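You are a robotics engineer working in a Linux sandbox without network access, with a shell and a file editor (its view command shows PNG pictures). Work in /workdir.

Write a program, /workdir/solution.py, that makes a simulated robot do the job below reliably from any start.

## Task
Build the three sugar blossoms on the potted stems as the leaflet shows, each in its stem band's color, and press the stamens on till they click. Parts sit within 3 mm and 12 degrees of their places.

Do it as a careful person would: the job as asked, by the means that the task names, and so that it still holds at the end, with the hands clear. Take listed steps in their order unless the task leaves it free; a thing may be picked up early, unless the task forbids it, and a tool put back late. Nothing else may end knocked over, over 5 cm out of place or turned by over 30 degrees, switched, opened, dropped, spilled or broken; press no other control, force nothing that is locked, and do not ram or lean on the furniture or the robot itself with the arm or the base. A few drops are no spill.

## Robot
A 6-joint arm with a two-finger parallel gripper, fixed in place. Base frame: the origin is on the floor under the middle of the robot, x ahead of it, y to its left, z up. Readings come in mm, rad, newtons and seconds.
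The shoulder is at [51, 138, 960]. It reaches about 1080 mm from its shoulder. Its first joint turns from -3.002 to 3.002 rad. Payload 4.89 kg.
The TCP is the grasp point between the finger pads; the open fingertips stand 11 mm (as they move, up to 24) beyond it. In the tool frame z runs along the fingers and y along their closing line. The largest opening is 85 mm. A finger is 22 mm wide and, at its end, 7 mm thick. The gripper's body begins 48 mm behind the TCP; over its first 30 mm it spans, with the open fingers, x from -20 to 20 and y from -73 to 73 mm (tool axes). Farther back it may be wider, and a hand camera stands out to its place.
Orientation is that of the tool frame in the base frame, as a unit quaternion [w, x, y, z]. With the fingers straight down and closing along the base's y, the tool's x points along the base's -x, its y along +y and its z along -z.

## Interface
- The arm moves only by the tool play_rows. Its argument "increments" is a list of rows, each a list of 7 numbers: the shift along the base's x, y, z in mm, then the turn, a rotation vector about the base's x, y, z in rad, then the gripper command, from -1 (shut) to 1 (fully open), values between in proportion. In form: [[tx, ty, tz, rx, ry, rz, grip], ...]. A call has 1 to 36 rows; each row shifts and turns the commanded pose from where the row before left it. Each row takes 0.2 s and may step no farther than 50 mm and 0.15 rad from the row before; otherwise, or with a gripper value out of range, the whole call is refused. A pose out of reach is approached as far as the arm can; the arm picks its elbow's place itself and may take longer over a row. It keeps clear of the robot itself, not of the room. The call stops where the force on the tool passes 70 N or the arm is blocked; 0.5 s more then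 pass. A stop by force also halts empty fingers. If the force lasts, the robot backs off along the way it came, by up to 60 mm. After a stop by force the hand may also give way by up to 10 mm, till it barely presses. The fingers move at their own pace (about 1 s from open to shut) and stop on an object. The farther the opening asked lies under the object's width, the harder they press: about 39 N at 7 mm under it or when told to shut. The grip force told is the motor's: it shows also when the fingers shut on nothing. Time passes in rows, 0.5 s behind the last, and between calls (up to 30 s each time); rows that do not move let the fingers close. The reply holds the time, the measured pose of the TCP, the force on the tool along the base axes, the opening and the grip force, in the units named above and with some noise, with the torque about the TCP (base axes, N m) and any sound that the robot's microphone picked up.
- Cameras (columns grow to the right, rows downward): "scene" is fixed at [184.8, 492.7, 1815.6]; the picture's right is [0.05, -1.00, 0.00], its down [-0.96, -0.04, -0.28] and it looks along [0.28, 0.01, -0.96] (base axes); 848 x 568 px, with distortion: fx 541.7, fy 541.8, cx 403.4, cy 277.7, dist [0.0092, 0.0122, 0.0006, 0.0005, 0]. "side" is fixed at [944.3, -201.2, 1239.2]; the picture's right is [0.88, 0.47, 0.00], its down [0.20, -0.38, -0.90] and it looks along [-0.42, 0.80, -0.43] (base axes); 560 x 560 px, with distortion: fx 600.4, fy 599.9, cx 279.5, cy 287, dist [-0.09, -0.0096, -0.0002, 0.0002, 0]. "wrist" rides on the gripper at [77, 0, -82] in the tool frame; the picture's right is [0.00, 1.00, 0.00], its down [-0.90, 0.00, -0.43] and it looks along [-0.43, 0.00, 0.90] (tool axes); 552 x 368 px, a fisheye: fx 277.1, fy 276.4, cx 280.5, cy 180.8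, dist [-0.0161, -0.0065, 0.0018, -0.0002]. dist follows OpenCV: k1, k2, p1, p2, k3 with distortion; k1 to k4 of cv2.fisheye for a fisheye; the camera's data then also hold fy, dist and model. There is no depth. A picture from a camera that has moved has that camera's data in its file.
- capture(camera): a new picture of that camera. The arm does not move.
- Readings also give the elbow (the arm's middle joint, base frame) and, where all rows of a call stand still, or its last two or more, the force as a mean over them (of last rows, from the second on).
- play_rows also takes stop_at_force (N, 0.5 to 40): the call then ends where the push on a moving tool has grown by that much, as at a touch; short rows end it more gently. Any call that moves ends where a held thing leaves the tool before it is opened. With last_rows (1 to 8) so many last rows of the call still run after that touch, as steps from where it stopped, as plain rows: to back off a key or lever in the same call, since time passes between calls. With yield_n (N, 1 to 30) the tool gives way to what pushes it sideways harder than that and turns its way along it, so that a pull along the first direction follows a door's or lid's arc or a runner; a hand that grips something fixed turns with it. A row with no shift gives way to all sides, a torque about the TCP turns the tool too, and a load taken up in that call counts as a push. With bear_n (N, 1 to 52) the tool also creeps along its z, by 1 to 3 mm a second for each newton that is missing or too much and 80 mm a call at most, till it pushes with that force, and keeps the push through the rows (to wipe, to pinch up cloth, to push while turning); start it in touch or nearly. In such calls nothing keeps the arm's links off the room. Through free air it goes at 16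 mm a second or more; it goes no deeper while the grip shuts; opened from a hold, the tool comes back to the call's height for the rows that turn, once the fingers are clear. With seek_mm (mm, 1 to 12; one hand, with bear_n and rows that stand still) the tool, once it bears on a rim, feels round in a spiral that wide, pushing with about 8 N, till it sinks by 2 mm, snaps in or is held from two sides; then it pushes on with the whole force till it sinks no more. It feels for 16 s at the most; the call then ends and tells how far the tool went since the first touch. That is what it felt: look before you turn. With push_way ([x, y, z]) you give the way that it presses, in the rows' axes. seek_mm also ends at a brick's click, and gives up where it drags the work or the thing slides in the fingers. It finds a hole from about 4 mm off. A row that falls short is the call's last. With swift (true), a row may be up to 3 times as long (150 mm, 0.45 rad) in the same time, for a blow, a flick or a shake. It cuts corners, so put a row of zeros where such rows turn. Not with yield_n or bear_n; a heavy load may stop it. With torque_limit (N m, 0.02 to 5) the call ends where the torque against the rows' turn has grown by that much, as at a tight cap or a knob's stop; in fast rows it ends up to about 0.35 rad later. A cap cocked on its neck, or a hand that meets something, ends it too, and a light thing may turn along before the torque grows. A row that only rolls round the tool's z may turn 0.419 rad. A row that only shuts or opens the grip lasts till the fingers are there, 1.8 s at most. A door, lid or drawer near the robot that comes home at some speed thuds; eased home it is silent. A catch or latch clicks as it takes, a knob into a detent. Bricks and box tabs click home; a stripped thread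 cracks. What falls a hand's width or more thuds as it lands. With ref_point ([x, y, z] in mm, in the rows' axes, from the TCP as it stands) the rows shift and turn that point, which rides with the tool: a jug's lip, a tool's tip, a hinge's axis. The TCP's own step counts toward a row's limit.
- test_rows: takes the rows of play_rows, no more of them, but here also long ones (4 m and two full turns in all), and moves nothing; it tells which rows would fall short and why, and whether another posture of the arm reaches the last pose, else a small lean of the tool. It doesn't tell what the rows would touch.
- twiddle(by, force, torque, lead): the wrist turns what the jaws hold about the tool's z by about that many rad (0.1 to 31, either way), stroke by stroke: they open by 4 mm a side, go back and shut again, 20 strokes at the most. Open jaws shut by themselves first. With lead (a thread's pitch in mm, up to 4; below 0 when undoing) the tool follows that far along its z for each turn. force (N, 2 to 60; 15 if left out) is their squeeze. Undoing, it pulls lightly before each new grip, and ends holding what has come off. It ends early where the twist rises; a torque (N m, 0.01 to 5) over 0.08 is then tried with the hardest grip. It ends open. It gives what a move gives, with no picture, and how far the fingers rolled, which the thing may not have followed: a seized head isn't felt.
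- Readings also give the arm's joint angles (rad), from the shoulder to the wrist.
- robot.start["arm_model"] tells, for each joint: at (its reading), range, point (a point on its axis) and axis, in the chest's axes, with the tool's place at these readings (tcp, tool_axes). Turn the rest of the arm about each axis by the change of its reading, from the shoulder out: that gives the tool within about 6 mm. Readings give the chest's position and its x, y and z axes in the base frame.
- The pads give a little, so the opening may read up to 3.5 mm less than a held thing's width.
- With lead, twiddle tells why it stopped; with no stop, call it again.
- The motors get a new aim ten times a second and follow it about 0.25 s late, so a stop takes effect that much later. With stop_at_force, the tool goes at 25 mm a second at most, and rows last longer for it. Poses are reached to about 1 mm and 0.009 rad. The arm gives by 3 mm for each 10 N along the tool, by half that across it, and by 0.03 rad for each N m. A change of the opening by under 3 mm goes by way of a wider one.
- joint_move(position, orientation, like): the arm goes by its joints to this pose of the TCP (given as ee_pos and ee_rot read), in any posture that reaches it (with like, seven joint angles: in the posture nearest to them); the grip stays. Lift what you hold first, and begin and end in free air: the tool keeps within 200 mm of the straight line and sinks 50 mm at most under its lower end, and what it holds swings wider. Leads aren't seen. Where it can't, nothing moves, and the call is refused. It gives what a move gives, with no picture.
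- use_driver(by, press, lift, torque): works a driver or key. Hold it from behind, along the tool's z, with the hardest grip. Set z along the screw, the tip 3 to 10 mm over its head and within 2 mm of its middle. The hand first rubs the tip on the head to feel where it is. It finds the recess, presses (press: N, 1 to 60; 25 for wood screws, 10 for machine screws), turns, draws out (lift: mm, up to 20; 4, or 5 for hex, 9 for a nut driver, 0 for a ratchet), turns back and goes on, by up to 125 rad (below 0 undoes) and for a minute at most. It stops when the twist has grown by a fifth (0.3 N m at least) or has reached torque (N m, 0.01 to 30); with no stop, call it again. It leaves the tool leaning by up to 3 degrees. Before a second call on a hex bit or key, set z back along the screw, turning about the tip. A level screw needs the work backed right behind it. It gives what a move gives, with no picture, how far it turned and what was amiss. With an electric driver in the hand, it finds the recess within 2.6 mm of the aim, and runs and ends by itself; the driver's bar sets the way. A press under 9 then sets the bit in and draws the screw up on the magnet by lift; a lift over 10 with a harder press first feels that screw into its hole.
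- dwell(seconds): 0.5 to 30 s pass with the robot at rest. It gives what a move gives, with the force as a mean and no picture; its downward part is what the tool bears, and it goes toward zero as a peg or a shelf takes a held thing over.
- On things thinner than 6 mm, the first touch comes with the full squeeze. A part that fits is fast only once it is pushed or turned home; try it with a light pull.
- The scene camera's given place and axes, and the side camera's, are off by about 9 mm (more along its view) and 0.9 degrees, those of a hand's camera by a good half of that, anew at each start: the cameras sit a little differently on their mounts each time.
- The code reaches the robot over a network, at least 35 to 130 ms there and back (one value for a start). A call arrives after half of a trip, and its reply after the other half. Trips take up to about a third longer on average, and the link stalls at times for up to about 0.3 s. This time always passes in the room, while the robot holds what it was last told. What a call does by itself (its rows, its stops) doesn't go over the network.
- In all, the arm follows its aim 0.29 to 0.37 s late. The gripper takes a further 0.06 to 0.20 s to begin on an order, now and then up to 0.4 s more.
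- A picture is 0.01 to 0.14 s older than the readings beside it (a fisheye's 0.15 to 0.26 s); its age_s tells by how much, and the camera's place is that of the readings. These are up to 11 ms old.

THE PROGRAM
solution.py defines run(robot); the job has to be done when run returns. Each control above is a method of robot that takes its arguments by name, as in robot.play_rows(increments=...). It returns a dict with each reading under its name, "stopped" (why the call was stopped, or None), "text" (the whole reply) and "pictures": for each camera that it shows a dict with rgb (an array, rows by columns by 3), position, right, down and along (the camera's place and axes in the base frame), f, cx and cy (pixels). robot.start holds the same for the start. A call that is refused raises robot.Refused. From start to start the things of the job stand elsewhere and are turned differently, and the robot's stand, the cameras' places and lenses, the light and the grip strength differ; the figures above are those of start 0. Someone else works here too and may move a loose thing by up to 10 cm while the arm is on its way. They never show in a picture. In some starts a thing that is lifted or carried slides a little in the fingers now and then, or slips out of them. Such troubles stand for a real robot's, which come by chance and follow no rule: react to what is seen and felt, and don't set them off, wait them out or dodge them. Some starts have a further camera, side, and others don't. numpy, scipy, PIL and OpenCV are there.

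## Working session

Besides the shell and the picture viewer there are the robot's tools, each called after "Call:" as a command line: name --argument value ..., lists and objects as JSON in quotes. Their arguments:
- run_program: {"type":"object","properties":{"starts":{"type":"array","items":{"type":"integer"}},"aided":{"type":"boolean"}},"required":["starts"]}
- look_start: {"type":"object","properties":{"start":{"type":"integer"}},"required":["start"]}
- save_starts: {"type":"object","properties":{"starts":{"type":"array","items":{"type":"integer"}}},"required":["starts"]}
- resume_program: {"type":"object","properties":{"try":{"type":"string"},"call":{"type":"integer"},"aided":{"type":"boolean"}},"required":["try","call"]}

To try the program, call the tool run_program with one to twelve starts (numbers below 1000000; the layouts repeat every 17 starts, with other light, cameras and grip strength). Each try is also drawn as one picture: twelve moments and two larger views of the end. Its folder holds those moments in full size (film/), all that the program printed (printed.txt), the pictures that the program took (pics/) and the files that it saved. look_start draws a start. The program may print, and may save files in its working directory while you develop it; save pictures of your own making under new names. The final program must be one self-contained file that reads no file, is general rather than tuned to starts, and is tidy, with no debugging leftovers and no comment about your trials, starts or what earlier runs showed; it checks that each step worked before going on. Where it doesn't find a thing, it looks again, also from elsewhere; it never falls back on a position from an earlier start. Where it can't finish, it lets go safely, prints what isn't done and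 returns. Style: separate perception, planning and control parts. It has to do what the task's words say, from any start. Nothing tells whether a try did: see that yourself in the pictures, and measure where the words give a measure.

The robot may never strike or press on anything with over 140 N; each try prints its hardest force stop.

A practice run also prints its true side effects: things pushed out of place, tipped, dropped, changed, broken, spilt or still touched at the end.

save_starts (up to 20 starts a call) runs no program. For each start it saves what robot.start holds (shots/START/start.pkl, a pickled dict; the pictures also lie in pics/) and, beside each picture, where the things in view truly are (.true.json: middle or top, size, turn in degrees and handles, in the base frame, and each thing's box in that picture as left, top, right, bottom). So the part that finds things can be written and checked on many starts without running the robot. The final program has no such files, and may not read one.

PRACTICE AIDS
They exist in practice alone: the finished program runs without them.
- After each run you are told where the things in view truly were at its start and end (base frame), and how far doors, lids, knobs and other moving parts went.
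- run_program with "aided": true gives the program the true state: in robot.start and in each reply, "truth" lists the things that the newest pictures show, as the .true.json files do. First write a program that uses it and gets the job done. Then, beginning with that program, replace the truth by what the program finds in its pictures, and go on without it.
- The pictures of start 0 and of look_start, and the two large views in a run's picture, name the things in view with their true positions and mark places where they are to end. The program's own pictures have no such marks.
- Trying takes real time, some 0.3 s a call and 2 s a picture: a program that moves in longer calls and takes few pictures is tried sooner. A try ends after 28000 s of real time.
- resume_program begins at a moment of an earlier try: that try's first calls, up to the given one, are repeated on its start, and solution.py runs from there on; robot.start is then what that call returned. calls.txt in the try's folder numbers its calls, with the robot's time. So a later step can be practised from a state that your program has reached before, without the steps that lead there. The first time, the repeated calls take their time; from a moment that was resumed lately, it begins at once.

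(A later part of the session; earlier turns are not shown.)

Call:
run_program --starts '[1,2,5,10]' --aided true

```text
start 1: the program ran to its end; ended at 1521 s after 802 calls; force stops 0; side effects: none; picture: runs/019_start1/film.png
truly, at the start (base frame, mm): potted stems middle [480.0, 554.0, 851.0], turned 34.0 degrees; leaf pair middle [651.0, 367.0, 778.0], turned -55.0 degrees; calyx middle [570.0, 338.0, 781.0], turned -55.0 degrees; large petal ring middle [283.0, 701.0, 782.0], turned -47.0 degrees; small petal ring middle [281.0, 577.0, 782.0], turned -47.0 degrees; leaf pair middle [702.0, 293.0, 778.0], turned -55.0 degrees; calyx middle [596.0, 301.0, 781.0], turned -55.0 degrees; large petal ring middle [344.0, 635.0, 782.0], turned -47.0 degrees; small petal ring middle [159.0, 710.0, 782.0], turned -47.0 degrees; leaf pair middle [754.0, 219.0, 778.0], turned -55.0 degrees; calyx middle [622.0, 264.0, 781.0], turned -55.0 degrees; large petal ring middle [222.0, 768.0, 782.0], turned -47.0 degrees; small petal ring middle [220.0, 643.0, 782.0], turned -47.0 degrees; stamen middle [646.0, 226.0, 784.0], turned 125.0 degrees; stamen middle [672.0, 189.0, 784.0], turned 125.0 degrees; stamen middle [698.0, 153.0, 784.0], turned 125.0 degrees
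truly, at the end (base frame, mm): potted stems middle [479.0, 554.0, 851.0], turned 34.0 degrees; leaf pair middle [544.0, 593.0, 898.0], turned 34.0 degrees; calyx middle [543.0, 594.0, 907.0], turned 34.0 degrees; large petal ring middle [420.0, 508.0, 909.0], turned -38.0 degrees; small petal ring middle [419.0, 506.0, 915.0], turned -38.0 degrees; leaf pair middle [420.0, 507.0, 888.0], turned 34.0 degrees; calyx middle [419.0, 508.0, 897.0], turned 34.0 degrees; large petal ring middle [471.0, 567.0, 939.0], turned -38.0 degrees; small petal ring middle [470.0, 567.0, 945.0], turned -110.0 degrees; leaf pair middle [471.0, 566.0, 918.0], turned 34.0 degrees; calyx middle [471.0, 567.0, 927.0], turned -38.0 degrees; large petal ring middle [546.0, 592.0, 919.0], turned -111.0 degrees; small petal ring middle [544.0, 593.0, 925.0], turned -111.0 degrees; stamen middle [544.0, 593.0, 933.0], turned 167.0 degrees; stamen middle [419.0, 507.0, 923.0], turned 164.0 degrees; stamen middle [470.0, 567.0, 953.0], turned 168.0 degrees
The purple blossom is built.
The pink blossom is built.
The white blossom is built.
real 1270 s, cpu 67 s, 214 pictures

start 2: the program ran to its end; ended at 2410 s after 1110 calls; force stops 0; side effects: none; picture: runs/019_start2/film.png
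truly, at the start (base frame, mm): potted stems middle [533.0, 680.0, 851.0], turned 130.0 degrees; leaf pair middle [587.0, 475.0, 778.0], turned -34.0 degrees; calyx middle [522.0, 419.0, 781.0], turned -34.0 degrees; large petal ring middle [290.0, 815.0, 782.0], turned -41.0 degrees; small petal ring middle [300.0, 691.0, 782.0], turned -41.0 degrees; leaf pair middle [661.0, 425.0, 778.0], turned -34.0 degrees; calyx middle [559.0, 394.0, 781.0], turned -34.0 degrees; large petal ring middle [357.0, 755.0, 782.0], turned -41.0 degrees; small petal ring middle [165.0, 810.0, 782.0], turned -41.0 degrees; leaf pair middle [736.0, 376.0, 778.0], turned -34.0 degrees; calyx middle [597.0, 369.0, 781.0], turned -34.0 degrees; large petal ring middle [222.0, 874.0, 782.0], turned -41.0 degrees; small petal ring middle [233.0, 751.0, 782.0], turned -41.0 degrees; stamen middle [634.0, 343.0, 784.0], turned 146.0 degrees; stamen middle [671.0, 318.0, 784.0], turned 146.0 degrees; stamen middle [708.0, 293.0, 784.0], turned 146.0 degrees
truly, at the end (base frame, mm): potted stems middle [533.0, 680.0, 851.0], turned 130.0 degrees; leaf pair middle [488.0, 740.0, 898.0], turned 129.0 degrees; calyx middle [487.0, 741.0, 907.0], turned 57.0 degrees; large petal ring middle [585.0, 624.0, 909.0], turned -87.0 degrees; small petal ring middle [583.0, 624.0, 915.0], turned -88.0 degrees; leaf pair middle [584.0, 624.0, 888.0], turned -51.0 degrees; calyx middle [584.0, 625.0, 897.0], turned -14.0 degrees; large petal ring middle [521.0, 670.0, 939.0], turned -16.0 degrees; small petal ring middle [521.0, 670.0, 945.0], turned 128.0 degrees; leaf pair middle [521.0, 669.0, 918.0], turned 129.0 degrees; calyx middle [521.0, 671.0, 927.0], turned -15.0 degrees; large petal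 ring middle [489.0, 740.0, 919.0], turned -87.0 degrees; small petal ring middle [488.0, 740.0, 925.0], turned -18.0 degrees; stamen middle [488.0, 741.0, 933.0], turned 156.0 degrees; stamen middle [584.0, 624.0, 923.0], turned 62.0 degrees; stamen middle [521.0, 670.0, 953.0], turned 156.0 degrees
Trying again: a move was hindered (stopped in row 22: the held thing left the tool; the commanded pose is now the measured one).
The purple blossom is built.
The pink blossom is built.
The white blossom is built.
real 1876 s, cpu 139 s, 311 pictures

start 5: the program ran to its end; ended at 2317 s after 1137 calls; force stops 0; side effects: none; picture: runs/019_start5/film.png
truly, at the start (base frame, mm): potted stems middle [613.0, 706.0, 851.0], turned 109.0 degrees; leaf pair middle [737.0, 573.0, 778.0], turned -47.0 degrees; calyx middle [662.0, 533.0, 781.0], turned -47.0 degrees; large petal ring middle [404.0, 875.0, 782.0], turned -45.0 degrees; small petal ring middle [407.0, 751.0, 782.0], turned -45.0 degrees; leaf pair middle [799.0, 507.0, 778.0], turned -47.0 degrees; calyx middle [692.0, 500.0, 781.0], turned -47.0 degrees; large petal ring middle [468.0, 811.0, 782.0], turned -45.0 degrees; small petal ring middle [279.0, 878.0, 782.0], turned -45.0 degrees; leaf pair middle [860.0, 441.0, 778.0], turned -47.0 degrees; calyx middle [723.0, 467.0, 781.0], turned -47.0 degrees; large petal ring middle [340.0, 938.0, 782.0], turned -45.0 degrees; small petal ring middle [343.0, 814.0, 782.0], turned -45.0 degrees; stamen middle [753.0, 433.0, 784.0], turned 133.0 degrees; stamen middle [783.0, 400.0, 784.0], turned 133.0 degrees; stamen middle [814.0, 367.0, 784.0], turned 133.0 degrees
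truly, at the end (base frame, mm): potted stems middle [613.0, 706.0, 851.0], turned 108.0 degrees; leaf pair middle [593.0, 779.0, 898.0], turned -73.0 degrees; calyx middle [592.0, 781.0, 907.0], turned 35.0 degrees; large petal ring middle [640.0, 636.0, 909.0], turned -37.0 degrees; small petal ring middle [640.0, 635.0, 915.0], turned -35.0 degrees; leaf pair middle [639.0, 635.0, 888.0], turned 107.0 degrees; calyx middle [639.0, 636.0, 897.0], turned 35.0 degrees; large petal ring middle [599.0, 702.0, 939.0], turned -37.0 degrees; small petal ring middle [597.0, 701.0, 945.0], turned -37.0 degrees; leaf pair middle [597.0, 701.0, 918.0], turned -73.0 degrees; calyx middle [598.0, 702.0, 927.0], turned -38.0 degrees; large petal ring middle [595.0, 781.0, 919.0], turned -37.0 degrees; small petal ring middle [593.0, 779.0, 925.0], turned -37.0 degrees; stamen middle [594.0, 780.0, 933.0], turned 73.0 degrees; stamen middle [640.0, 635.0, 923.0], turned 165.0 degrees; stamen middle [598.0, 701.0, 953.0], turned -143.0 degrees
The purple blossom is built.
The pink blossom is built.
The white blossom is built.
real 1823 s, cpu 115 s, 309 pictures

start 10: the program ran to its end; ended at 3675 s after 1623 calls; force stops 0; side effects: spray large pink on the floor; picture: runs/019_start10/film.png
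truly, at the start (base frame, mm): potted stems middle [513.0, 622.0, 851.0], turned -158.0 degrees; leaf pair middle [653.0, 468.0, 778.0], turned -60.0 degrees; calyx middle [571.0, 446.0, 781.0], turned -60.0 degrees; large petal ring middle [319.0, 799.0, 782.0], turned -42.0 degrees; small petal ring middle [328.0, 675.0, 782.0], turned -42.0 degrees; leaf pair middle [698.0, 390.0, 778.0], turned -60.0 degrees; calyx middle [593.0, 407.0, 781.0], turned -60.0 degrees; large petal ring middle [385.0, 739.0, 782.0], turned -42.0 degrees; small petal ring middle [194.0, 796.0, 782.0], turned -42.0 degrees; leaf pair middle [743.0, 312.0, 778.0], turned -60.0 degrees; calyx middle [615.0, 368.0, 781.0], turned -60.0 degrees; large petal ring middle [252.0, 859.0, 782.0], turned -42.0 degrees; small petal ring middle [261.0, 735.0, 782.0], turned -42.0 degrees; stamen middle [636.0, 328.0, 784.0], turned 120.0 degrees; stamen middle [659.0, 289.0, 784.0], turned 120.0 degrees; stamen middle [681.0, 250.0, 784.0], turned 120.0 degrees
truly, at the end (base frame, mm): potted stems middle [513.0, 620.0, 851.0], turned -161.0 degrees; leaf pair middle [440.0, 599.0, 898.0], turned -127.0 degrees; calyx middle [494.0, 633.0, 822.0], turned -91.0 degrees; large petal ring middle [354.0, 780.0, 766.0], turned -45.0 degrees; small petal ring middle [328.0, 674.0, 782.0], turned -14.0 degrees; leaf pair middle [583.0, 649.0, 888.0], turned -161.0 degrees; calyx middle [583.0, 650.0, 897.0], turned 57.0 degrees; large petal ring middle [-208.0, 803.0, 7.0], turned 20.0 degrees; small petal ring middle [195.0, 796.0, 782.0], turned -42.0 degrees; leaf pair middle [518.0, 605.0, 918.0], turned 27.0 degrees; calyx middle [518.0, 607.0, 927.0], turned -7.0 degrees; large petal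 ring middle [252.0, 859.0, 782.0], turned -42.0 degrees; small petal ring middle [261.0, 735.0, 782.0], turned -42.0 degrees; stamen middle [636.0, 328.0, 784.0], turned 120.0 degrees; stamen middle [659.0, 289.0, 784.0], turned 120.0 degrees; stamen middle [681.0, 250.0, 784.0], turned 120.0 degrees
Trying again: the green calyx met the spindle's tip.
Left for now: the green calyx was not found.
Left for now: the green calyx was not found.
Left for now: the fingers cannot get at the white large ring.
Trying again: the pink large ring is not where it was.
Trying again: a move was hindered (stopped in row 16: the held thing left the tool; the commanded pose is now the measured one).
Trying again: the pink large ring is not on its stem.
Left for now: the pink large ring was not found.
Left for now: the fingers cannot get at the white large ring.
Left for now: the pink large ring was not found.
Not done on the purple stem: calyx, large ring, small ring, stamen.
Not done on the pink stem: large ring, small ring, stamen.
Not done on the white stem: large ring, small ring, stamen.
real 2375 s, cpu 257 s, 514 pictures
```

```bash
cd /workdir; cat src/50_job.py
```

```text
# ======================================================================================
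# The job
# ======================================================================================

STEM_ORDER = (0, 2, 1)      # the tall one in the middle comes last
SPIN_AIM, SPIN_LIMIT = 6.0, 9.0
MOST_ROUNDS = 18
SURE_MATCH, FAIR_MATCH = 0.45, 0.2     # scores of a lost part's fit
ALL_ROUND = (-60, 10), (0, 0), (60, 10), (0, -20)       # views as (yaw off the robot's line of sight, pitch)
ASKANCE = (-100, 5), (-30, 22), (30, 22), (100, 5)
PECKS = np.array([(0, 0, 0), (0, 0, 0), (1.5, 0, 0), (-1.5, 0, 0), (0, 1.5, 0), (0, -1.5, 0),
                  (3, 0, 0), (-3, 0, 0), (4.5, 0, 0), (-4.5, 0, 0)])


class Lookout:
    """Carries the camera round and keeps the scene up to date."""

    def __init__(self, robot, arm, scene, planner):
        self.robot, self.arm, self.scene, self.planner = robot, arm, scene, planner
        self.camera = Camera(robot, arm)
        self.load = NO_FACES
        self.at_first = [], []      # views and known things from before any part was touched

    def look(self, tool=None):
        if tool is not None:
            self.arm.travel(tool, rest=2)
        return self.camera.take(self.load)

    def look_low(self, tool):
        self.arm.feel_down(tool)
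        return self.look()

    def look_at(self, targets, yaw, sides, pitches):
        sight = self.camera.on_tool(load=self.load)
        tools = [self.planner.viewpoint(sight, targets, yaw, side, pitches) for side in sides]
        tools.sort(key=lambda tool: np.linalg.norm(tool[:3, 3] - self.arm.goal[:3, 3]))
        return [self.look(tool) for tool in tools]

    def look_round(self, target, angles, distance):
        """Views of a target from several (yaw off the robot's line of sight, pitch)."""
        outward = bearing(target - self.arm.reach.shoulder)
        return [self.look(self.planner.overview(self.camera.mount, target, outward + yaw, pitch, distance))
                for yaw, pitch in angles]

    def sweep(self):
        """Yields views of the desk round the robot, each with the middle of what it shows."""
        shoulder = self.arm.reach.shoulder
        first = bearing(self.arm.pose[:3, 3] - shoulder)
        for angle in first + np.array([0, 35, 70, 105, -35, -70]):
            target = np.r_[shoulder[:2], DESK_HEIGHT] + 780 * heading(angle)
            yield self.look_round(target, [(0, 12)], 450)[0], target

    def spot_pot(self):
        """Yields places where the pot seems to stand: from the fixed camera first, then from the hand's."""
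        fixed = View(self.robot.start["pictures"]["scene"])
        below = fixed.point_at([fixed.centre], DESK_HEIGHT)[0]
        for view, middle in itertools.chain([(fixed, below)], self.sweep()):
            score, pose = find_by_colour(bowl_shape(), [view], middle, 700, 4.0, [0])
            note("spot", score, pose[:3, 3])
            if score > 0.4 and np.linalg.norm(pose[:2, 3] - self.arm.reach.shoulder[:2]) < 1100:
                yield pose[:3, 3]

    def survey(self):
        """Finds the pot, the leaflet and the boards, calibrates the hand camera and reads the colours."""
        scene, camera = self.scene, self.camera
        for place in self.spot_pot():
            views = self.look_round(place + 120 * UP, [(0, 8), (-50, 22), (-100, 5), (0, -18), (100, 5), (50, 22)], 230)
            views += self.look_round(place, [(35, 10), (-35, 10)], 430)
            matches = match_views(views)
            correction = calibrate_mount(views, matches)
            if correction is None:
                continue
            note("mount", twist_between(np.eye(4), correction) * [1, 1, 1, 1e3, 1e3, 1e3])
            camera.adopt(correction, views)
            scene.leaflet = find_leaflet(views, matches)
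            camera.balance(camera.cast + colour_cast(views, scene.leaflet), views)
            note("cast", camera.cast, len(scene.leaflet))
            if scene.discover(scene.pot, views[:6], upright(place), 140):
                break
        else:
            raise Unfinished("the pot was not found")
        scene.read_band_colours(views[:6])
        for board in scene.boards:
            if not (scene.discover(board, views[6:8], upright(place), 520)
                    or any(scene.discover(board, [view], upright(middle), 520) for view, middle in self.sweep())):
                raise Unfinished(f"the {board.name} was not found")
        for board in reversed(scene.boards):
            views += self.look_round(carry(board.pose, (0, 60, 0)), [(-35, 5), (35, 5)], 380)
            scene.track(board, views[-2:])
        scene.read_ring_colours(views)
        self.at_first = views, scene.coloured()
        note("bands", scene.bands, [part.colour for part in scene.parts[9:]])

    def track(self, stand, views):
        """Brings a stand's pose up to date; where the views do not show it there, it is searched for."""
        if not self.scene.confirm(stand, views, stand.pose):
            self.relocate(stand)

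    def relocate(self, stand):
        """Searches for a stand round its last place, and calls for a new plan if it has moved."""
        scene, before = self.scene, stand.pose
        seen = any(scene.track(stand, self.look_round(before[:3, 3] + 60 * UP, angles, 340)) for angles in (ALL_ROUND, ASKANCE))
        if not seen and stand is scene.pot:
            raise Setback("the pot is not to be seen")
        if np.linalg.norm(stand.pose[:3, 3] - before[:3, 3]) + 1.5 * abs(wrap(yaw_of(stand.pose) - yaw_of(before))) > 8:
            raise Setback(f"the {stand.name} has moved")

    def search_round(self, part, centre, radius, at_first):
        """Looks for a lost part from high up, then closely at each likely place. Returns the best (score, pose)."""
        scene, best = self.scene, (0.0, None)
        views = self.look_round(centre, ALL_ROUND, 380)
        for stand in [scene.pot] + scene.boards:
            if np.linalg.norm(stand.pose[:3, 3] - centre) < 200 and not scene.confirm(stand, views, stand.pose):
                scene.track(stand, views)
        self.arm.ask_opening(FULL_OPENING)
        for place in spot_loose(part, (views, scene.coloured()), at_first, scene.resting_places(centre, radius)):
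            outward = bearing(place - self.arm.reach.shoulder)
            tools = [self.planner.close_up(place, outward + yaw) for yaw in (-70, 0, 70)]
            close = [self.look_low(tool) for tool in tools if tool is not None]
            found = fit_loose(part, close + views * (len(close) < 2), scene.coloured(), scene.faces_near(place), place)
            best = max(best, found, key=lambda found: found[0])
            if best[0] > SURE_MATCH:
                break
        return best

    def search(self, part):
        """Finds a lost part: first along the way on which it was lost, then all over the work area.

        Things of its colour that lay about from the first are passed over till the last, and then have to match it well.
        """
        way = part.way * (1, 1, 0) + DESK_HEIGHT * UP
        areas = [(way.mean(axis=0), np.linalg.norm(way[-1] - way[0]) / 2 + 130)]
        elsewhere = carry(self.scene.workplace(), [(x, y, 0) for x in (-330, 0, 330) for y in (0, 200)])
        areas += [(centre, 230) for centre in sorted(elsewhere, key=lambda centre: np.linalg.norm(centre - way[0]))]
        rounds = [(area, self.at_first, FAIR_MATCH) for area in areas] + [(areas[0], ([], []), SURE_MATCH)]
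        for area, at_first, enough in rounds:
            score, pose = self.search_round(part, *area, at_first)
            if score > enough:
                return part.put(None, pose)
        raise Unfinished(f"the {part} was not found")


class Hand:
    """Picks parts up, keeps track of how they sit between the fingers, and lets them go."""

    def __init__(self, arm, scene, planner, lookout):
        self.arm, self.scene, self.planner, self.lookout = arm, scene, planner, lookout
        self.part, self.held = None, None       # what it holds, and its pose in the tool's frame
        self.fit_to_thread = False
        self.last_felt = None                   # where the part was last known to be in the hand

    def hold(self, part, held):
        self.part, self.held = part, held
        self.lookout.load = carry(held, part.shape.faces) if part else NO_FACES

    def feel_load(self):
        part, here = self.part, self.arm.pose[:3, 3]
        if not self.arm.squeezes:
            self.hold(None, None)
            part.lose(self.last_felt, here)
            raise Setback(f"the {part} is not in the hand")
        self.last_felt = here

    def measure_load(self, view, fresh=False):
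        """Measures how the part sits in the hand; tells whether it could be made out."""
        self.feel_load()
        fit = measure_held(self.part, self.held, self.lookout.camera.on_tool(view), fresh)
        if fit.score > 0.1:
            self.hold(self.part, fit.pose)
        return fit.score > 0.1

    def locate(self, part, grip):
        """Measures a part on its stand on the way to it."""
        arm, scene, lookout = self.arm, self.scene, self.lookout
        pitch, yaw = tool_pitch(part.pose @ grip), tool_yaw(part.pose @ grip)
        views = lookout.look_at(carry(part.pose, circle(45, 0, 12)), yaw, [0], [pitch, pitch - 12, 0])
        lookout.track(part.stand, views)
        if part.stand is not scene.pot and views[0].sees(carry(scene.pot.pose, scene.pot.body.spots[:, :3])).mean() > 0.5:
            lookout.track(scene.pot, views)
        arm.travel(shifted(part.pose @ grip, (36 + lift_off(part.kind) * (part.stand is scene.pot)) * UP), rest=2)
        views.append(lookout.look())
        fit = scene.measure_part(part, views)
        if fit is None:
            part.lose(part.pose[:3, 3])
            raise Setback(f"the {part} is not where it was")
        part.put(part.stand, fit.pose)

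    def close_on(self, part, tool, width):
        """Comes down round a part and closes the fingers on it."""
        arm, loose, place = self.arm, part.stand is None, part.pose[:3, 3]
        arm.go(shifted(tool, 20 * UP), SLOW)
        arm.align(shifted(tool, 20 * UP), 0.8, 2)
        stopped = arm.shift(-20 * UP, CREEP * 2, stop_at_force=6)
        blocked = stopped and arm.pose[2, 3] > tool[2, 3] + 3.5 * loose
        if not blocked:
            if not stopped and arm.force[2] < 2:
                arm.align(tool, 0.7, 3)
            opening = arm.opening
            for squeeze in (5, 9, 16):
                if not arm.squeezes:
                    arm.set_opening(max(width - squeeze, 1))
            note("gripped", arm.opening, arm.reading["gripper_force"], arm.force, arm.pose[:3, 3] - tool[:3, 3])
            if arm.squeezes:
                held = inverse(arm.pose) @ part.pose
                held[1, 3] = (inverse(tool) @ part.pose)[1, 3]
                self.hold(part, held)
                part.lose(place)
                return self.feel_load()
            arm.set_opening(opening)
        self.planner.failed.append(tool)
        arm.shift(20 * UP)
        part.lose(place)
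        raise Setback(f"the fingers met something beside the {part}" if blocked else f"the fingers missed the {part}")

    def drag(self, part, drag):
        """Draws a part over the desk with a light touch of the shut fingertips."""
        arm, place = self.arm, part.pose[:3, 3]
        note("drag", part, "yaw", tool_yaw(drag.touch), "pitch", tool_pitch(drag.touch))
        arm.rise()
        arm.set_opening(0)
        arm.feel_down(drag.hover)
        part.lose(place, place + drag.shift)
        arm.go(shifted(drag.touch, 3 * UP), CREEP * 2, stop_at_force=4)
        arm.shift(-9 * UP, 1.0, rest=2, stop_at_force=2)
        note("touched", arm.pose[:3, 3] - drag.touch[:3, 3], arm.force)
        stopped = arm.shift(drag.shift, CREEP, stop_at_force=8)
        note("dragged", arm.pose[:3, 3] - drag.touch[:3, 3], arm.force, stopped)
        arm.shift(20 * UP)

    def grip(self, part, stem):
        """Takes hold of a part: ready for its stem if that is possible, else so that it can be set upright."""
        arm, kind, loose = self.arm, part.kind, part.stand is None
        grip = self.planner.choose_grip(part, stem)
        self.fit_to_thread = grip is not None
        if grip is not None:
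            opening, width = approach_opening(kind), width_of(kind) * np.hypot(*grip[:2, 1])
        elif part.stand is not self.scene.pot and (choice := self.planner.choose_pinch(part)):
            (_, tool, width), opening = choice
            grip = inverse(part.pose) @ tool
        elif loose and (drag := self.planner.choose_drag(part)):
            self.drag(part, drag)
            raise Setback(f"the {part} had to be drawn into the open")
        else:
            raise Unfinished(f"the fingers cannot get at the {part}")
        note("pick", part, self.fit_to_thread, "yaw", tool_yaw(part.pose @ grip), "pitch", tool_pitch(part.pose @ grip), "rel", 180 - tilt_of(grip), width, opening)
        arm.rise()
        arm.ask_opening(opening)
        if loose:
            arm.feel_down(shifted(part.pose @ grip, 36 * UP))
        else:
            self.locate(part, grip)
        self.close_on(part, part.pose @ grip, width)
        if self.fit_to_thread and not self.measure_load(self.lookout.look(), fresh=True):
            self.fit_to_thread = not loose

    def lift(self, height):
        self.arm.shift(height * UP, CREEP * 2)
        self.feel_load()

    def release(self, play):
        self.arm.set_opening(self.arm.opening + play)
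        self.hold(None, None)

    def lay_down(self):
        """Stands the part on the bare desk, as nearly upright as the grip allows."""
        arm, part, pot = self.arm, self.part, self.scene.pot
        with contextlib.suppress(Setback):
            self.lookout.track(pot, self.lookout.look_round(pot.pose[:3, 3] + 100 * UP, [(0, 8)], 300))
        self.feel_load()
        tool = self.planner.choose_laying(part, self.held, arm.opening)
        if tool is None:
            raise Unfinished(f"there is no room to put the {part} down")
        note("lay", part, "yaw", tool_yaw(tool), "pitch", tool_pitch(tool), "tilt", tilt_of(tool @ self.held), tool[:3, 3])
        arm.feel_down(shifted(tool, 15 * UP))
        self.feel_load()
        arm.shift((tool[2, 3] - arm.pose[2, 3]) * UP, CREEP, rest=2, stop_at_force=3)
        place = carry(arm.pose @ self.held, middle_of(part.kind))
        self.release(12)
        part.lose(place)
        arm.shift(30 * UP)


class Builder:
    """Puts the parts on the stems."""

    def __init__(self, robot):
        self.arm = Arm(robot)
        self.scene = Scene()
        self.planner = Planner(self.scene, self.arm.reach)
        self.lookout = Lookout(robot, self.arm, self.scene, self.planner)
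        self.hand = Hand(self.arm, self.scene, self.planner, self.lookout)
        self.inspected = set()
        self.done = set()       # (kind, stem) of each part that is known to sit

    def feel_in(self, hover, limit):
        """Lowers the part over the spindle's tip in short steps, giving way sideways. Tells whether it went on."""
        arm, clicks = self.arm, self.arm.clicks
        arm.go(hover, CREEP * 2)
        arm.align(hover)
        give = np.zeros(3)
        for depth in (2, 3.5, 5, 6.5):
            arm.shift((hover[2, 3] - depth - arm.pose[2, 3]) * UP + give, rest=3)
            note("probe", arm.pose[:3, 3] - hover[:3, 3], arm.force)
            self.hand.feel_load()
            if arm.clicks > clicks:
                break
            sideways = arm.force * (1, 1, 0)
            give = 0.8 * unit(sideways) * (np.linalg.norm(sideways) > 0.9)
            if arm.force[2] > limit:
                arm.shift((depth + 0.5) * UP)
                return False, 1.5 * give
        return True, give

    def press(self, seated, clicks):
        """Pushes the held stamen home. Tells whether it is fast: by its click, or else by a light pull."""
        arm = self.arm
        while arm.force[2] < (5 if arm.clicks > clicks else 13) and arm.pose[2, 3] > seated[2, 3] - 9:
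            arm.shift(-UP, rest=3)
            note("press", arm.pose[:3, 3] - seated[:3, 3], arm.force, arm.clicks - clicks, arm.opening)
        arm.shift(arm.force[2] * 0.3 * UP, rest=3)
        if arm.clicks > clicks:
            return True
        start = arm.goal
        for _ in range(6):
            arm.shift(UP, rest=3)
            note("pull", arm.pose[:3, 3] - seated[:3, 3], arm.force)
            if arm.force[2] < -1.2:
                arm.move(start, CREEP)
                return True
        return False

    def thread(self, stem, attempt):
        """Brings the held part onto its stem, presses it home if it is a stamen, and lets go."""
        arm, hand, part, scene, lookout = self.arm, self.hand, self.hand.part, self.scene, self.lookout
        kind, clicks = part.kind, arm.clicks
        placing = self.planner.choose_placing(part, stem, hand.held)
        if placing is None:
            hand.fit_to_thread = False
            raise Setback(f"the {part} cannot be put on as it is held")
        seat = upright(kind.seat * UP, placing.spin)
        yaw = tool_yaw(scene.collar(stem) @ seat @ inverse(hand.held))
        views = lookout.look_at(carry(scene.collar(stem), np.outer(np.linspace(kind.seat, SPINDLE, 6), UP)), yaw,
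                                (-55, 55), (20, 8, -8, 32))
        hand.measure_load(views[-1])
        lookout.track(scene.pot, views)
        arm.travel(shifted(scene.collar(stem) @ seat @ inverse(hand.held), (lift_off(kind) + 8) * UP), rest=2)
        views.append(lookout.look())
        hand.measure_load(views[-1])
        if not scene.stays(scene.pot, views[-1]) and attempt < 2:
            self.start_over(0)
        seated = scene.measure_spindle(stem, views) @ seat @ inverse(hand.held)
        lead = np.zeros(3)
        for peck in PECKS[:2 + 4 * attempt]:
            hover = shifted(seated, lift_off(kind) * UP + lead + turn("z", yaw) @ peck)
            entered, give = self.feel_in(hover, 3.5 if kind is STAMEN and attempt else 1.8)
            lead += give
            if entered:
                break
        else:
            raise Setback(f"the {part} met the spindle's tip")
        note("lead", lead, placing)
        if arm.clicks == clicks:
            rise = 2 if kind is STAMEN else placing.rise
            stopped = arm.shift(give + (seated[2, 3] + rise - arm.pose[2, 3]) * UP, CREEP, rest=2, stop_at_force=5)
            note("lowered", arm.pose[:3, 3] - seated[:3, 3], arm.force, stopped)
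        if not scene.stays(scene.pot, lookout.look()) and attempt < 2 and arm.clicks == clicks:
            self.start_over(lift_off(kind))
        self.let_sit(stem, seat, seated, clicks)

    def start_over(self, rise):
        """Takes the part away from a stem that is not seen where it should be."""
        self.hand.lift(rise)
        self.lookout.relocate(self.scene.pot)
        raise Setback("the pot was not seen from close by")

    def let_sit(self, stem, seat, seated, clicks):
        arm, part = self.arm, self.hand.part
        if part.kind is STAMEN and not self.press(seated, clicks):
            self.hand.lift(lift_off(STAMEN))
            raise Setback("the stamen did not click")
        self.hand.release(RELEASE_PLAY)
        part.put(self.scene.pot, self.scene.collar(stem) @ seat)
        arm.shift((seated[2, 3] + lift_off(part.kind) + 8 - arm.pose[2, 3]) * UP, SLOW)

    def measure_seated(self, part):
        """Looks at a part that should be on a stem, till it is seen turned right. Returns whether it is there."""
        scene, yaw, views = self.scene, tool_yaw(self.arm.goal), []
        for side in (45, -45):
            views += self.lookout.look_at(carry(part.pose, part.shape.edges[::6, 0]), yaw, [side], (5, 20, -10))
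            self.lookout.track(scene.pot, views)
            fit = scene.measure_part(part, views)
            if fit:
                part.put(scene.pot, upright(part.pose[:3, 3], yaw_of(fit.pose)))
                if scene.spin_error(part) < SPIN_AIM:
                    break
        return fit is not None

    def sits_right(self, part):
        """Whether a part on its stem is turned as the leaflet shows; the first look is the stricter."""
        if not self.measure_seated(part):
            part.lose(part.pose[:3, 3])
            raise Setback(f"the {part} is not on its stem")
        tolerance = SPIN_LIMIT if part in self.inspected else SPIN_AIM
        self.inspected.add(part)
        return self.scene.spin_error(part) < tolerance

    def find(self, part, stem):
        """Finds a lost part; one that was lost over its stem may have slid down the spindle."""
        seat = self.scene.seat(part.kind, stem)
        if np.linalg.norm(part.way[:, :2] - seat[:2, 3], axis=1).min() < 120:
            guess = copy.copy(part)
            guess.put(self.scene.pot, seat)
            if self.measure_seated(guess):
                return part.put(self.scene.pot, guess.pose)
        self.lookout.search(part)

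    @contextlib.contextmanager
    def attempt(self):
        try:
            yield
        except Setback as setback:
            print(f"Trying again: {setback}.")
            if isinstance(setback, Hindered):
                self.planner.failed.append(self.arm.pose)

    def mount(self, part, stem):
        """Works on a part, from wherever it is, till it sits on its stem. A stamen is known to sit by its click."""
        hand, attempts = self.hand, 0
        for _ in range(MOST_ROUNDS):
            with self.attempt():
                if hand.part:
                    hand.feel_load()
                    if not hand.fit_to_thread or attempts > 2:
                        hand.lay_down()
                    else:
                        attempts += 1
                        self.thread(stem, attempts - 1)
                        if part.kind is STAMEN:
                            return
                if part.local is None:
                    self.find(part, stem)
                seated, attempts = part.stand is self.scene.pot, 0
                if seated and part.kind is not STAMEN and self.sits_right(part):
                    return
                hand.grip(part, stem)
                if seated and part.kind is STAMEN:
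                    return self.let_sit(stem, upright(STAMEN.seat * UP), self.arm.pose, self.arm.clicks)
                hand.lift(14 + lift_off(part.kind) * seated)
        raise Unfinished(f"the {part} could not be put on")

    def let_go(self):
        """Puts down what the hand still holds."""
        for _ in range(5):
            with self.attempt():
                if self.hand.part:
                    self.hand.lay_down()
        if self.hand.part:
            raise Unfinished(f"the {self.hand.part} could not be put down")

    def do_step(self, kind, stems):
        """Puts one kind of part on the stems. A part that gives trouble gets a second turn after the others."""
        parts = [part for part in self.scene.parts if part.kind is kind]
        if parts[0].colour in PETAL_COLOURS:
            parts.sort(key=lambda part: self.scene.bands.index(part.colour))
        else:
            parts = [parts[STEM_ORDER.index(stem)] for stem in range(3)]
        for stem in 2 * stems:
            if (kind, stem) not in self.done:
                try:
                    self.mount(parts[stem], stem)
                    self.done.add((kind, stem))
                    print(f"The {parts[stem]} is on the {self.scene.bands[stem]} stem.")
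                except Unfinished as problem:
                    print(f"Left for now: {problem}.")
                    self.let_go()

    def build(self):
        self.lookout.survey()
        stems = list(STEM_ORDER)
        for kind in STEPS:
            self.do_step(kind, stems)
            stems = [stem for stem in stems if (kind, stem) in self.done]
        self.arm.rise(TRANSIT_HEIGHT + 80)

    def report(self):
        names = self.scene.bands or ("first", "second", "third")
        for stem, name in enumerate(names):
            missing = [kind.name for kind in STEPS if (kind, stem) not in self.done]
            print(f"Not done on the {name} stem: {', '.join(missing)}." if missing else f"The {name} blossom is built.")


def run(robot):
    builder = Builder(robot)
    try:
        builder.build()
    except Exception as problem:        # whatever it was, the hand must not keep a part or stay among the stems
        note("STOP", __import__("traceback").format_exc())
        print(f"Stopped: {problem}.")
        with contextlib.suppress(Unfinished, Setback, robot.Refused):
            builder.let_go()
            builder.arm.rise()
    builder.report()
```

```bash
cd /workdir; grep -h "DRAGGED" runs/019*/notes.txt | wc -l; for r in runs/019*; do echo == $r; grep -E "DRAGGED|STOP" $r/notes.txt; done
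```

```text
19
== runs/019_start1
149 t297 DRAGGED green leaf pair pitch 0 tilt 179->180 along 0 of 36, total 0
458 t874 DRAGGED purple small ring pitch 0 tilt 167->167 along 1 of 36, total 1
765 t1464 DRAGGED yellow stamen pitch 15 tilt 0->0 along 14 of 36, total 14
== runs/019_start10
117 t253 DRAGGED green leaf pair pitch 30 tilt 0->0 along 2 of 36, total 2
241 t506 DRAGGED green calyx pitch 30 tilt 53->61 along 6 of 36, total 6
573 t1208 DRAGGED green calyx pitch 0 tilt 180->64 along 25 of 36, total 28
1081 t2404 DRAGGED pink large ring pitch 0 tilt 179->179 along 0 of 36, total 0
== runs/019_start2
119 t270 DRAGGED green leaf pair pitch -60 tilt 180->180 along 4 of 36, total 4
535 t1092 DRAGGED pink large ring pitch 30 tilt 19->14 along 2 of 36, total 2
629 t1296 DRAGGED purple small ring pitch 0 tilt 0->0 along 1 of 36, total 1
721 t1500 DRAGGED white small ring pitch -45 tilt 0->1 along 2 of 36, total 2
850 t1823 DRAGGED pink small ring pitch 30 tilt 1->36 along 14 of 36, total 15
1011 t2201 DRAGGED yellow stamen pitch -60 tilt 90->90 along 4 of 36, total 4
== runs/019_start5
149 t304 DRAGGED green leaf pair pitch 30 tilt 0->0 along 0 of 36, total 0
320 t727 DRAGGED green calyx pitch 30 tilt 1->1 along 1 of 36, total 1
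578 t1169 DRAGGED pink large ring pitch 0 tilt 12->12 along 1 of 36, total 1
774 t1540 DRAGGED pink small ring pitch 0 tilt 0->1 along 1 of 36, total 1
858 t1697 DRAGGED yellow stamen pitch -45 tilt 90->90 along 2 of 36, total 6
997 t2016 DRAGGED yellow stamen pitch 0 tilt 0->90 along 17 of 36, total 17
```

View /workdir/runs/019_start10/film.png

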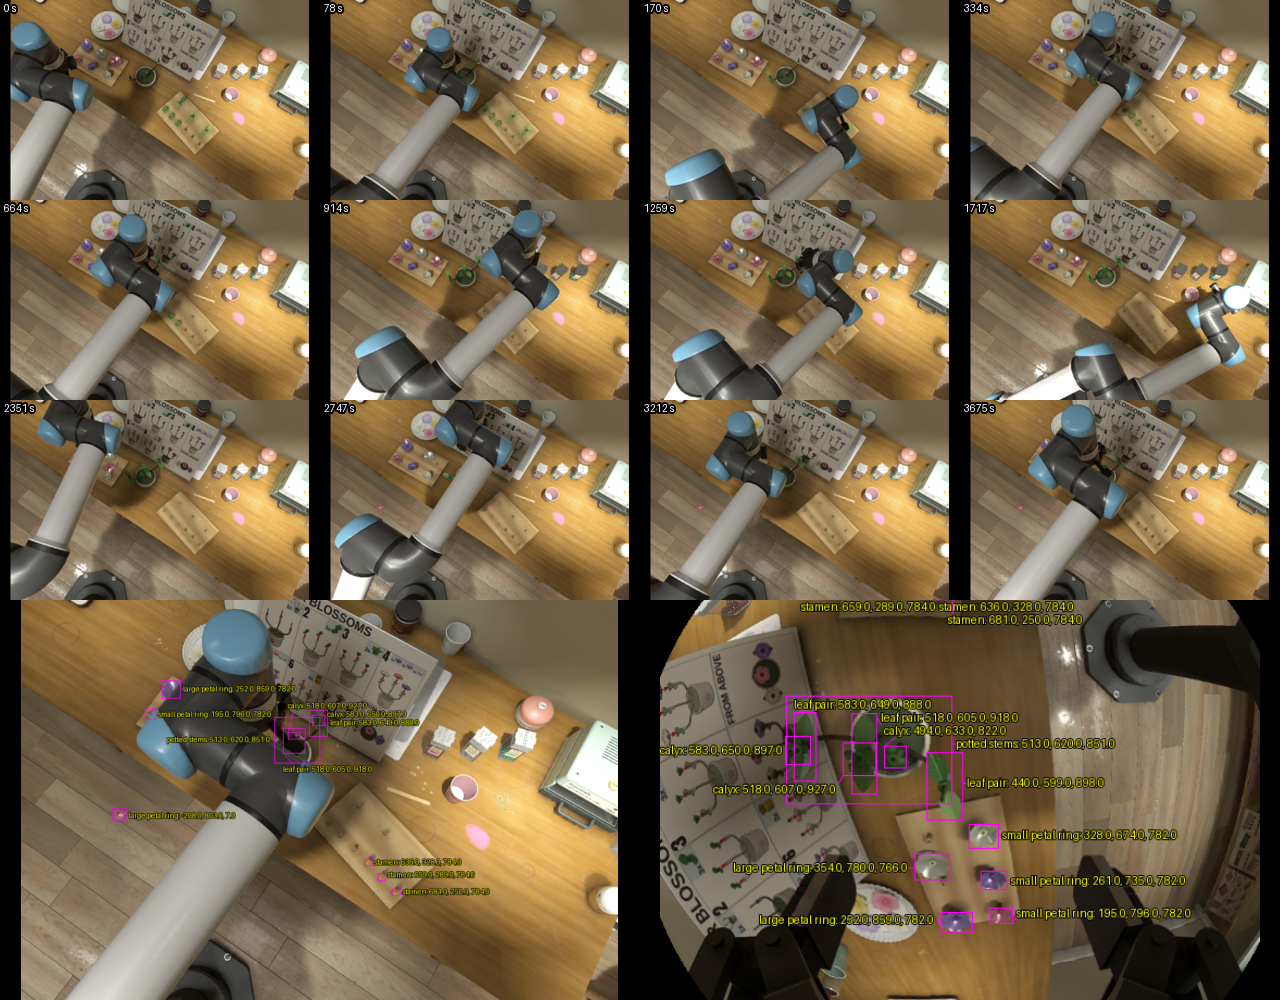

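```bash
cd /workdir; for r in runs/019*; do echo == $r; grep -E " drag |touched|dragged|DRAGGED" $r/notes.txt | cut -c1-170; done; grep -n "def way_out" -A75 src/30_plan.py
```

```text
== runs/019_start1
121 t215 drag cost 0.41 [34.77 -9.32  0.  ]
121 t215 drag green leaf pair yaw 13.20 pitch 0.00
127 t237 touched [-0.18 -0.43  1.32] [ 0.  -0.5  0.6]
128 t241 dragged [35.12 -9.93  1.32] [-0.1  0.5  0.6] None
149 t297 DRAGGED green leaf pair pitch 0 tilt 179->180 along 0 of 36, total 0
430 t792 drag cost 0.02 [25.46 25.46  0.  ]
430 t792 drag purple small ring yaw 61.65 pitch 0.00
436 t815 touched [0.2  0.63 0.39] [ 0.7 -0.1 -0.2]
437 t819 dragged [25.9  24.73  0.69] [ 0.2 -0.2  1.1] None
458 t874 DRAGGED purple small ring pitch 0 tilt 167->167 along 1 of 36, total 1
737 t1384 drag cost 0.37 [31.18 18.    0.  ]
737 t1384 drag yellow stamen yaw 14.33 pitch 15.00
743 t1405 touched [0.   0.38 0.22] [-0.3 -0.2 -0.1]
744 t1409 dragged [31.   16.88  0.42] [ 0.1 -0.7  0.1] None
765 t1464 DRAGGED yellow stamen pitch 15 tilt 0->0 along 14 of 36, total 14
== runs/019_start10
89 t170 drag cost 1.78 [-18.    31.18   0.  ]
89 t170 drag green leaf pair yaw 59.77 pitch 30.00
95 t192 touched [ 0.38 -0.38 -0.23] [1.1 0.  0.4]
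96 t196 dragged [-17.82  30.82  -0.73] [ 0.4 -0.2 -0.5] None
117 t253 DRAGGED green leaf pair pitch 30 tilt 0->0 along 2 of 36, total 2
213 t427 drag cost inf [ -0. -36.   0.]
213 t427 drag cost 1.57 [ -0. -36.   0.]
213 t427 drag green calyx yaw 66.50 pitch 30.00
219 t451 touched [-0.46  0.43 -1.61] [-0.5 -1.   0.1]
220 t454 dragged [ -0.16 -35.67  -1.51] [ 0.6 -0.3  0.2] None
241 t506 DRAGGED green calyx pitch 30 tilt 53->61 along 6 of 36, total 6
545 t1124 drag cost 0.02 [-34.77   9.32   0.  ]
545 t1124 drag green calyx yaw 33.47 pitch 0.00
551 t1147 touched [-0.59  0.38  0.3 ] [0.  1.  0.4]
552 t1150 dragged [-35.49   8.58   0.5 ] [ 0.8  0.7 -1. ] None
573 t1208 DRAGGED green calyx pitch 0 tilt 180->64 along 25 of 36, total 28
994 t2151 drag cost inf [ 9.32 34.77  0.  ]
1053 t2321 drag cost 0.00 [-18.    31.18   0.  ]
1053 t2321 drag pink large ring yaw 71.40 pitch 0.00
1059 t2344 touched [ 0.31 -0.71  0.14] [1.1 0.6 0.8]
1060 t2347 dragged [-17.89  30.69   0.44] [-0.4 -0.9  0.7] None
1081 t2404 DRAGGED pink large ring pitch 0 tilt 179->179 along 0 of 36, total 0
1383 t3103 drag cost inf [ 9.32 34.77  0.  ]
== runs/019_start2
89 t177 drag cost 10.87 [ 9.32 34.77  0.  ]
89 t177 drag green leaf pair yaw -209.29 pitch -60.00
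96 t204 touched [-0.38  0.35  0.68] [0.2 0.3 0.5]
97 t207 dragged [ 9.02 34.75  1.08] [ 0.4 -0.1 -1.3] None
119 t270 DRAGGED green leaf pair pitch -60 tilt 180->180 along 4 of 36, total 4
511 t1022 drag cost inf [ 25.46 -25.46   0.  ]
511 t1022 drag cost 1.58 [ 25.46 -25.46   0.  ]
511 t1022 drag pink large ring yaw 49.95 pitch 30.00
517 t1045 touched [ 0.35 -0.4   0.74] [-0.1  0.   0.3]
518 t1049 dragged [ 25.55 -25.3    0.74] [-0.2  0.  -0.5] None
535 t1092 DRAGGED pink large ring pitch 30 tilt 19->14 along 2 of 36, total 2
601 t1217 drag cost 0.24 [34.77  9.32  0.  ]
601 t1217 drag purple small ring yaw 67.37 pitch 0.00
607 t1240 touched [0.01 0.23 2.94] [0.8 0.2 0.7]
608 t1244 dragged [34.51  9.13  3.04] [ 0.1 -0.6  0.1] None
629 t1296 DRAGGED purple small ring pitch 0 tilt 0->0 along 1 of 36, total 1
693 t1416 drag cost 5.30 [ 31.18 -18.     0.  ]
693 t1416 drag white small ring yaw -220.05 pitch -45.00
699 t1440 touched [-0.11  0.01  0.14] [-0.1  0.6  1. ]
700 t1443 dragged [ 31.09 -18.19   0.34] [ 1.  -0.2  1. ] None
721 t1500 DRAGGED white small ring pitch -45 tilt 0->1 along 2 of 36, total 2
822 t1738 drag cost 1.46 [-31.18  18.     0.  ]
822 t1738 drag pink small ring yaw 45.23 pitch 30.00
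828 t1762 touched [ 0.1  -0.09  0.54] [ 1.1 -0.2  0.9]
829 t1766 dragged [-30.7   18.01   0.24] [ 0.5  0.1 -1.1] None
850 t1823 DRAGGED pink small ring pitch 30 tilt 1->36 along 14 of 36, total 15
982 t2116 drag cost 8.00 [ -9.32 -34.77   0.  ]
982 t2116 drag yellow stamen yaw -222.22 pitch -60.00
989 t2140 touched [0.1  0.2  0.17] [0.1 0.5 1. ]
990 t2144 dragged [ -9.3  -34.6   -0.23] [ 0.2  0.2 -0.4] None
1011 t2201 DRAGGED yellow stamen pitch -60 tilt 90->90 along 4 of 36, total 4
== runs/019_start5
121 t222 drag cost 1.52 [18.   31.18  0.  ]
121 t222 drag green leaf pair yaw 29.57 pitch 30.00
127 t246 touched [ 0.09 -0.37 -0.45] [ 0.   0.3 -0.4]
128 t249 dragged [17.69 31.03  0.25] [ 0.6  0.6 -0.7] None
149 t304 DRAGGED green leaf pair pitch 30 tilt 0->0 along 0 of 36, total 0
292 t644 drag cost 1.44 [-9.32 34.77  0.  ]
292 t644 drag green calyx yaw 46.21 pitch 30.00
298 t668 touched [-0.03 -0.04 -0.19] [-0.3 -0.2 -0.3]
299 t671 dragged [-9.53 35.86 -0.09] [-0.2  0.2 -0.4] None
320 t727 DRAGGED green calyx pitch 30 tilt 1->1 along 1 of 36, total 1
550 t1089 drag cost inf [-25.46  25.46   0.  ]
550 t1089 drag cost 0.09 [-25.46  25.46   0.  ]
550 t1089 drag pink large ring yaw 71.93 pitch 0.00
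556 t1112 touched [-0.47  0.29  2.88] [-1.  -1.4  1.7]
557 t1116 dragged [-26.37  25.69   1.88] [ 0.6 -1.   1. ] None
578 t1169 DRAGGED pink large ring pitch 0 tilt 12->12 along 1 of 36, total 1
746 t1461 drag cost 0.12 [-25.46  25.46   0.  ]
746 t1461 drag pink small ring yaw 73.96 pitch 0.00
752 t1483 touched [ 0.61 -0.5   2.62] [0.1 0.5 0.6]
753 t1487 dragged [-24.89  25.5    2.82] [ 0.2 -0.1 -0.2] None
774 t1540 DRAGGED pink small ring pitch 0 tilt 0->1 along 1 of 36, total 1
837 t1639 drag cost 10.95 [34.77 -9.32  0.  ]
837 t1639 drag yellow stamen yaw -163.13 pitch -45.00
843 t1664 touched [-1.13  0.36  1.51] [0.4 0.8 1. ]
844 t1667 dragged [34.07 -8.74  2.61] [ 0.   0.2 -0.5] None
858 t1697 DRAGGED yellow stamen pitch -45 tilt 90->90 along 2 of 36, total 6
969 t1937 drag cost 0.02 [ 0. 36.  0.]
969 t1937 drag yellow stamen yaw 28.73 pitch 0.00
975 t1958 touched [ 0.71  0.05 -0.16] [-1.   0.1  0. ]
976 t1962 dragged [ 0.81 35.45 -0.96] [ 0.2 -0.9 -0.2] None
997 t2016 DRAGGED yellow stamen pitch 0 tilt 0->90 along 17 of 36, total 17
320:    def way_out(self, part):
321-        """The shift that brings a loose part into the open, and the direction away from what is nearest to it."""
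322-        body, things = carry(part.pose, part_solid(part.kind)), self.scene.solid(but=part)
323-        edge = carry(self.scene.workplace(), grid((-700, DESK_EDGE + 40, 0), (700, DESK_EDGE + 40, 0), 10))
324-        heights = things[:, 2] - body[:, 2].min()
325-        walls = np.r_[things[(heights > 2.5) & (heights < 60)], edge] * (1, 1, 0)
326-        shift = max((DRAG_LENGTH * heading(angle) for angle in range(0, 360, 15)),
327-                    key=lambda shift: sum(cdist(body * (1, 1, 0) + share * shift, walls).min() for share in (0.25, 0.5, 1)))
328-        offsets = body.mean(axis=0) * (1, 1, 0) - walls
329-        return shift, unit(offsets[np.argmin(np.linalg.norm(offsets, axis=1))])
330-
331-    def choose_drag(self, part):
332-        """How the shut fingertips can come in along their length, bear on a part and draw it into the open; or None."""
333-        body, middle = carry(part.pose, part_solid(part.kind)), carry(part.pose, middle_of(part.kind))
334-        points, (shift, away) = self.round_workplace(part, middle), self.way_out(part)
335-        best = np.inf, None
336-        for lead, pitch, yaw in itertools.product((0, 4, 8, 11, 18), DRAG_PITCHES, bearing(away) + np.arange(0, 360, 15)):
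337-            cost, spot, axes = lead / 2 + (pitch / 25) ** 2, middle + lead * away, tool_axes(yaw, pitch)
338-            under = body[np.linalg.norm(body[:, :2] - spot[:2], axis=1) < 4]
339-            if cost >= best[0] or not len(under):
340-                continue
341-            touch = make_pose(under[np.argmax(under[:, 2])] - axes @ (11 * np.sign(pitch), 0, finger_reach(0)), axes)
342-            way = [shifted(touch, 3 * UP - back * axes[:, 2]) for back in (0, 12, 24, 36, 48)]
343-            way += [shifted(way[0], share * shift) for share in (0.3, 0.6, 1)]
344-            if all(self.reach.allows(tool) and self.gap(tool, 0, points) >= LEAST_GAP for tool in way):
345-                cost += self.strain(way[4], 0, 0, 22, points, 3) + self.strain(way[-1], 0, 0, 22, points)
346-                if cost < best[0]:
347-                    best = cost, Drag(way[4], touch, shift)
348-        note("drag cost", best[0], shift)
349-        return best[1]
350-
351-    def choose_laying(self, part, held, width):
352-        """The tool's pose for standing a held part on the bare desk between the boards, or None."""
353-        spots = carry(self.scene.workplace(), grid((-120, -50, 0), (120, 40, 0), 30))
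354-        taken = np.vstack([self.scene.solid(but=part)] + [tool[:3, 3] for tool in self.failed])
355-        room = cdist(spots[:, :2], taken[:, :2]).min(axis=1)
356-        points = self.round_workplace(part)
357-        best = np.inf, None
358-        for cost, height, pitch in sorted(zip(*layings(part.kind, held, width), LAY_PITCHES)):
359-            for index, yaw in itertools.product(np.argsort(-room)[:6], range(0, 360, 15)):
360-                crowding = max(75 - room[index], 0) / 40
361-                if cost + crowding < best[0]:
362-                    axes = tool_axes(yaw, pitch)
363-                    tool = at_height(make_pose(spots[index] - axes @ carry(held, middle_of(part.kind)), axes), height)
364-                    total = cost + crowding + 0.05 * self.strain(tool, width + 12, width, 22, points, 10)
365-                    if total < best[0]:
366-                        best = total, tool
367-        note("laying cost", best[0])
368-        return best[1]
369-
370-    def viewpoint(self, camera, targets, yaw, side, pitches):
371-        """A pose of the tool, high enough to travel, whose camera sees the targets from side mm across its bearing."""
372-        best = -np.inf, None
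373-        middle, points = targets.mean(axis=0), self.scene.solid()
374-        for rank, (pitch, ahead, across) in enumerate(itertools.product(pitches, (10, -15, 35, -50), (side, 1.35 * side))):
375-            place = middle + ahead * heading(yaw) + across * heading(yaw + 90)
376-            tool = self.reach.pulled_in(make_pose((*place[:2], TRANSIT_HEIGHT), tool_axes(yaw, pitch)))
377-            if abs(self.reach.roll(tool)) > 160:
378-                tool = self.reach.pulled_in(make_pose(tool[:3, 3], turn("z", -np.sign(self.reach.roll(tool)) * 20) @ tool[:3, :3]))
379-            worth = (10 * camera.sees(carry(inverse(tool), targets)).mean() - 0.04 * rank
380-                     - np.linalg.norm(tool[:2, 3] - place[:2]) / 40)
381-            if worth > best[0]:
382-                worth -= 10 * max(18 - self.gap(tool, FULL_OPENING, points), 0)
383-            if worth > best[0]:
384-                best = worth, tool
385-        return best[1]
386-
387-    def close_up(self, target, yaw):
388-        """A pose of the tool low over a target, or None where there is no room for that."""
389-        points = self.round_workplace()
390-        for rise, pitch in itertools.product((65, 95, 130, 170), (0, 12, 24, 36)):
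391-            tool = make_pose(target + rise * UP - (rise - 45) * np.radians(pitch) * heading(yaw), tool_axes(yaw, pitch))
392-            if self.reach.allows(tool) and not self.failures_at(tool) and self.passage(tool, FULL_OPENING, points) > 20:
393-                return tool
394-        return None
395-
```

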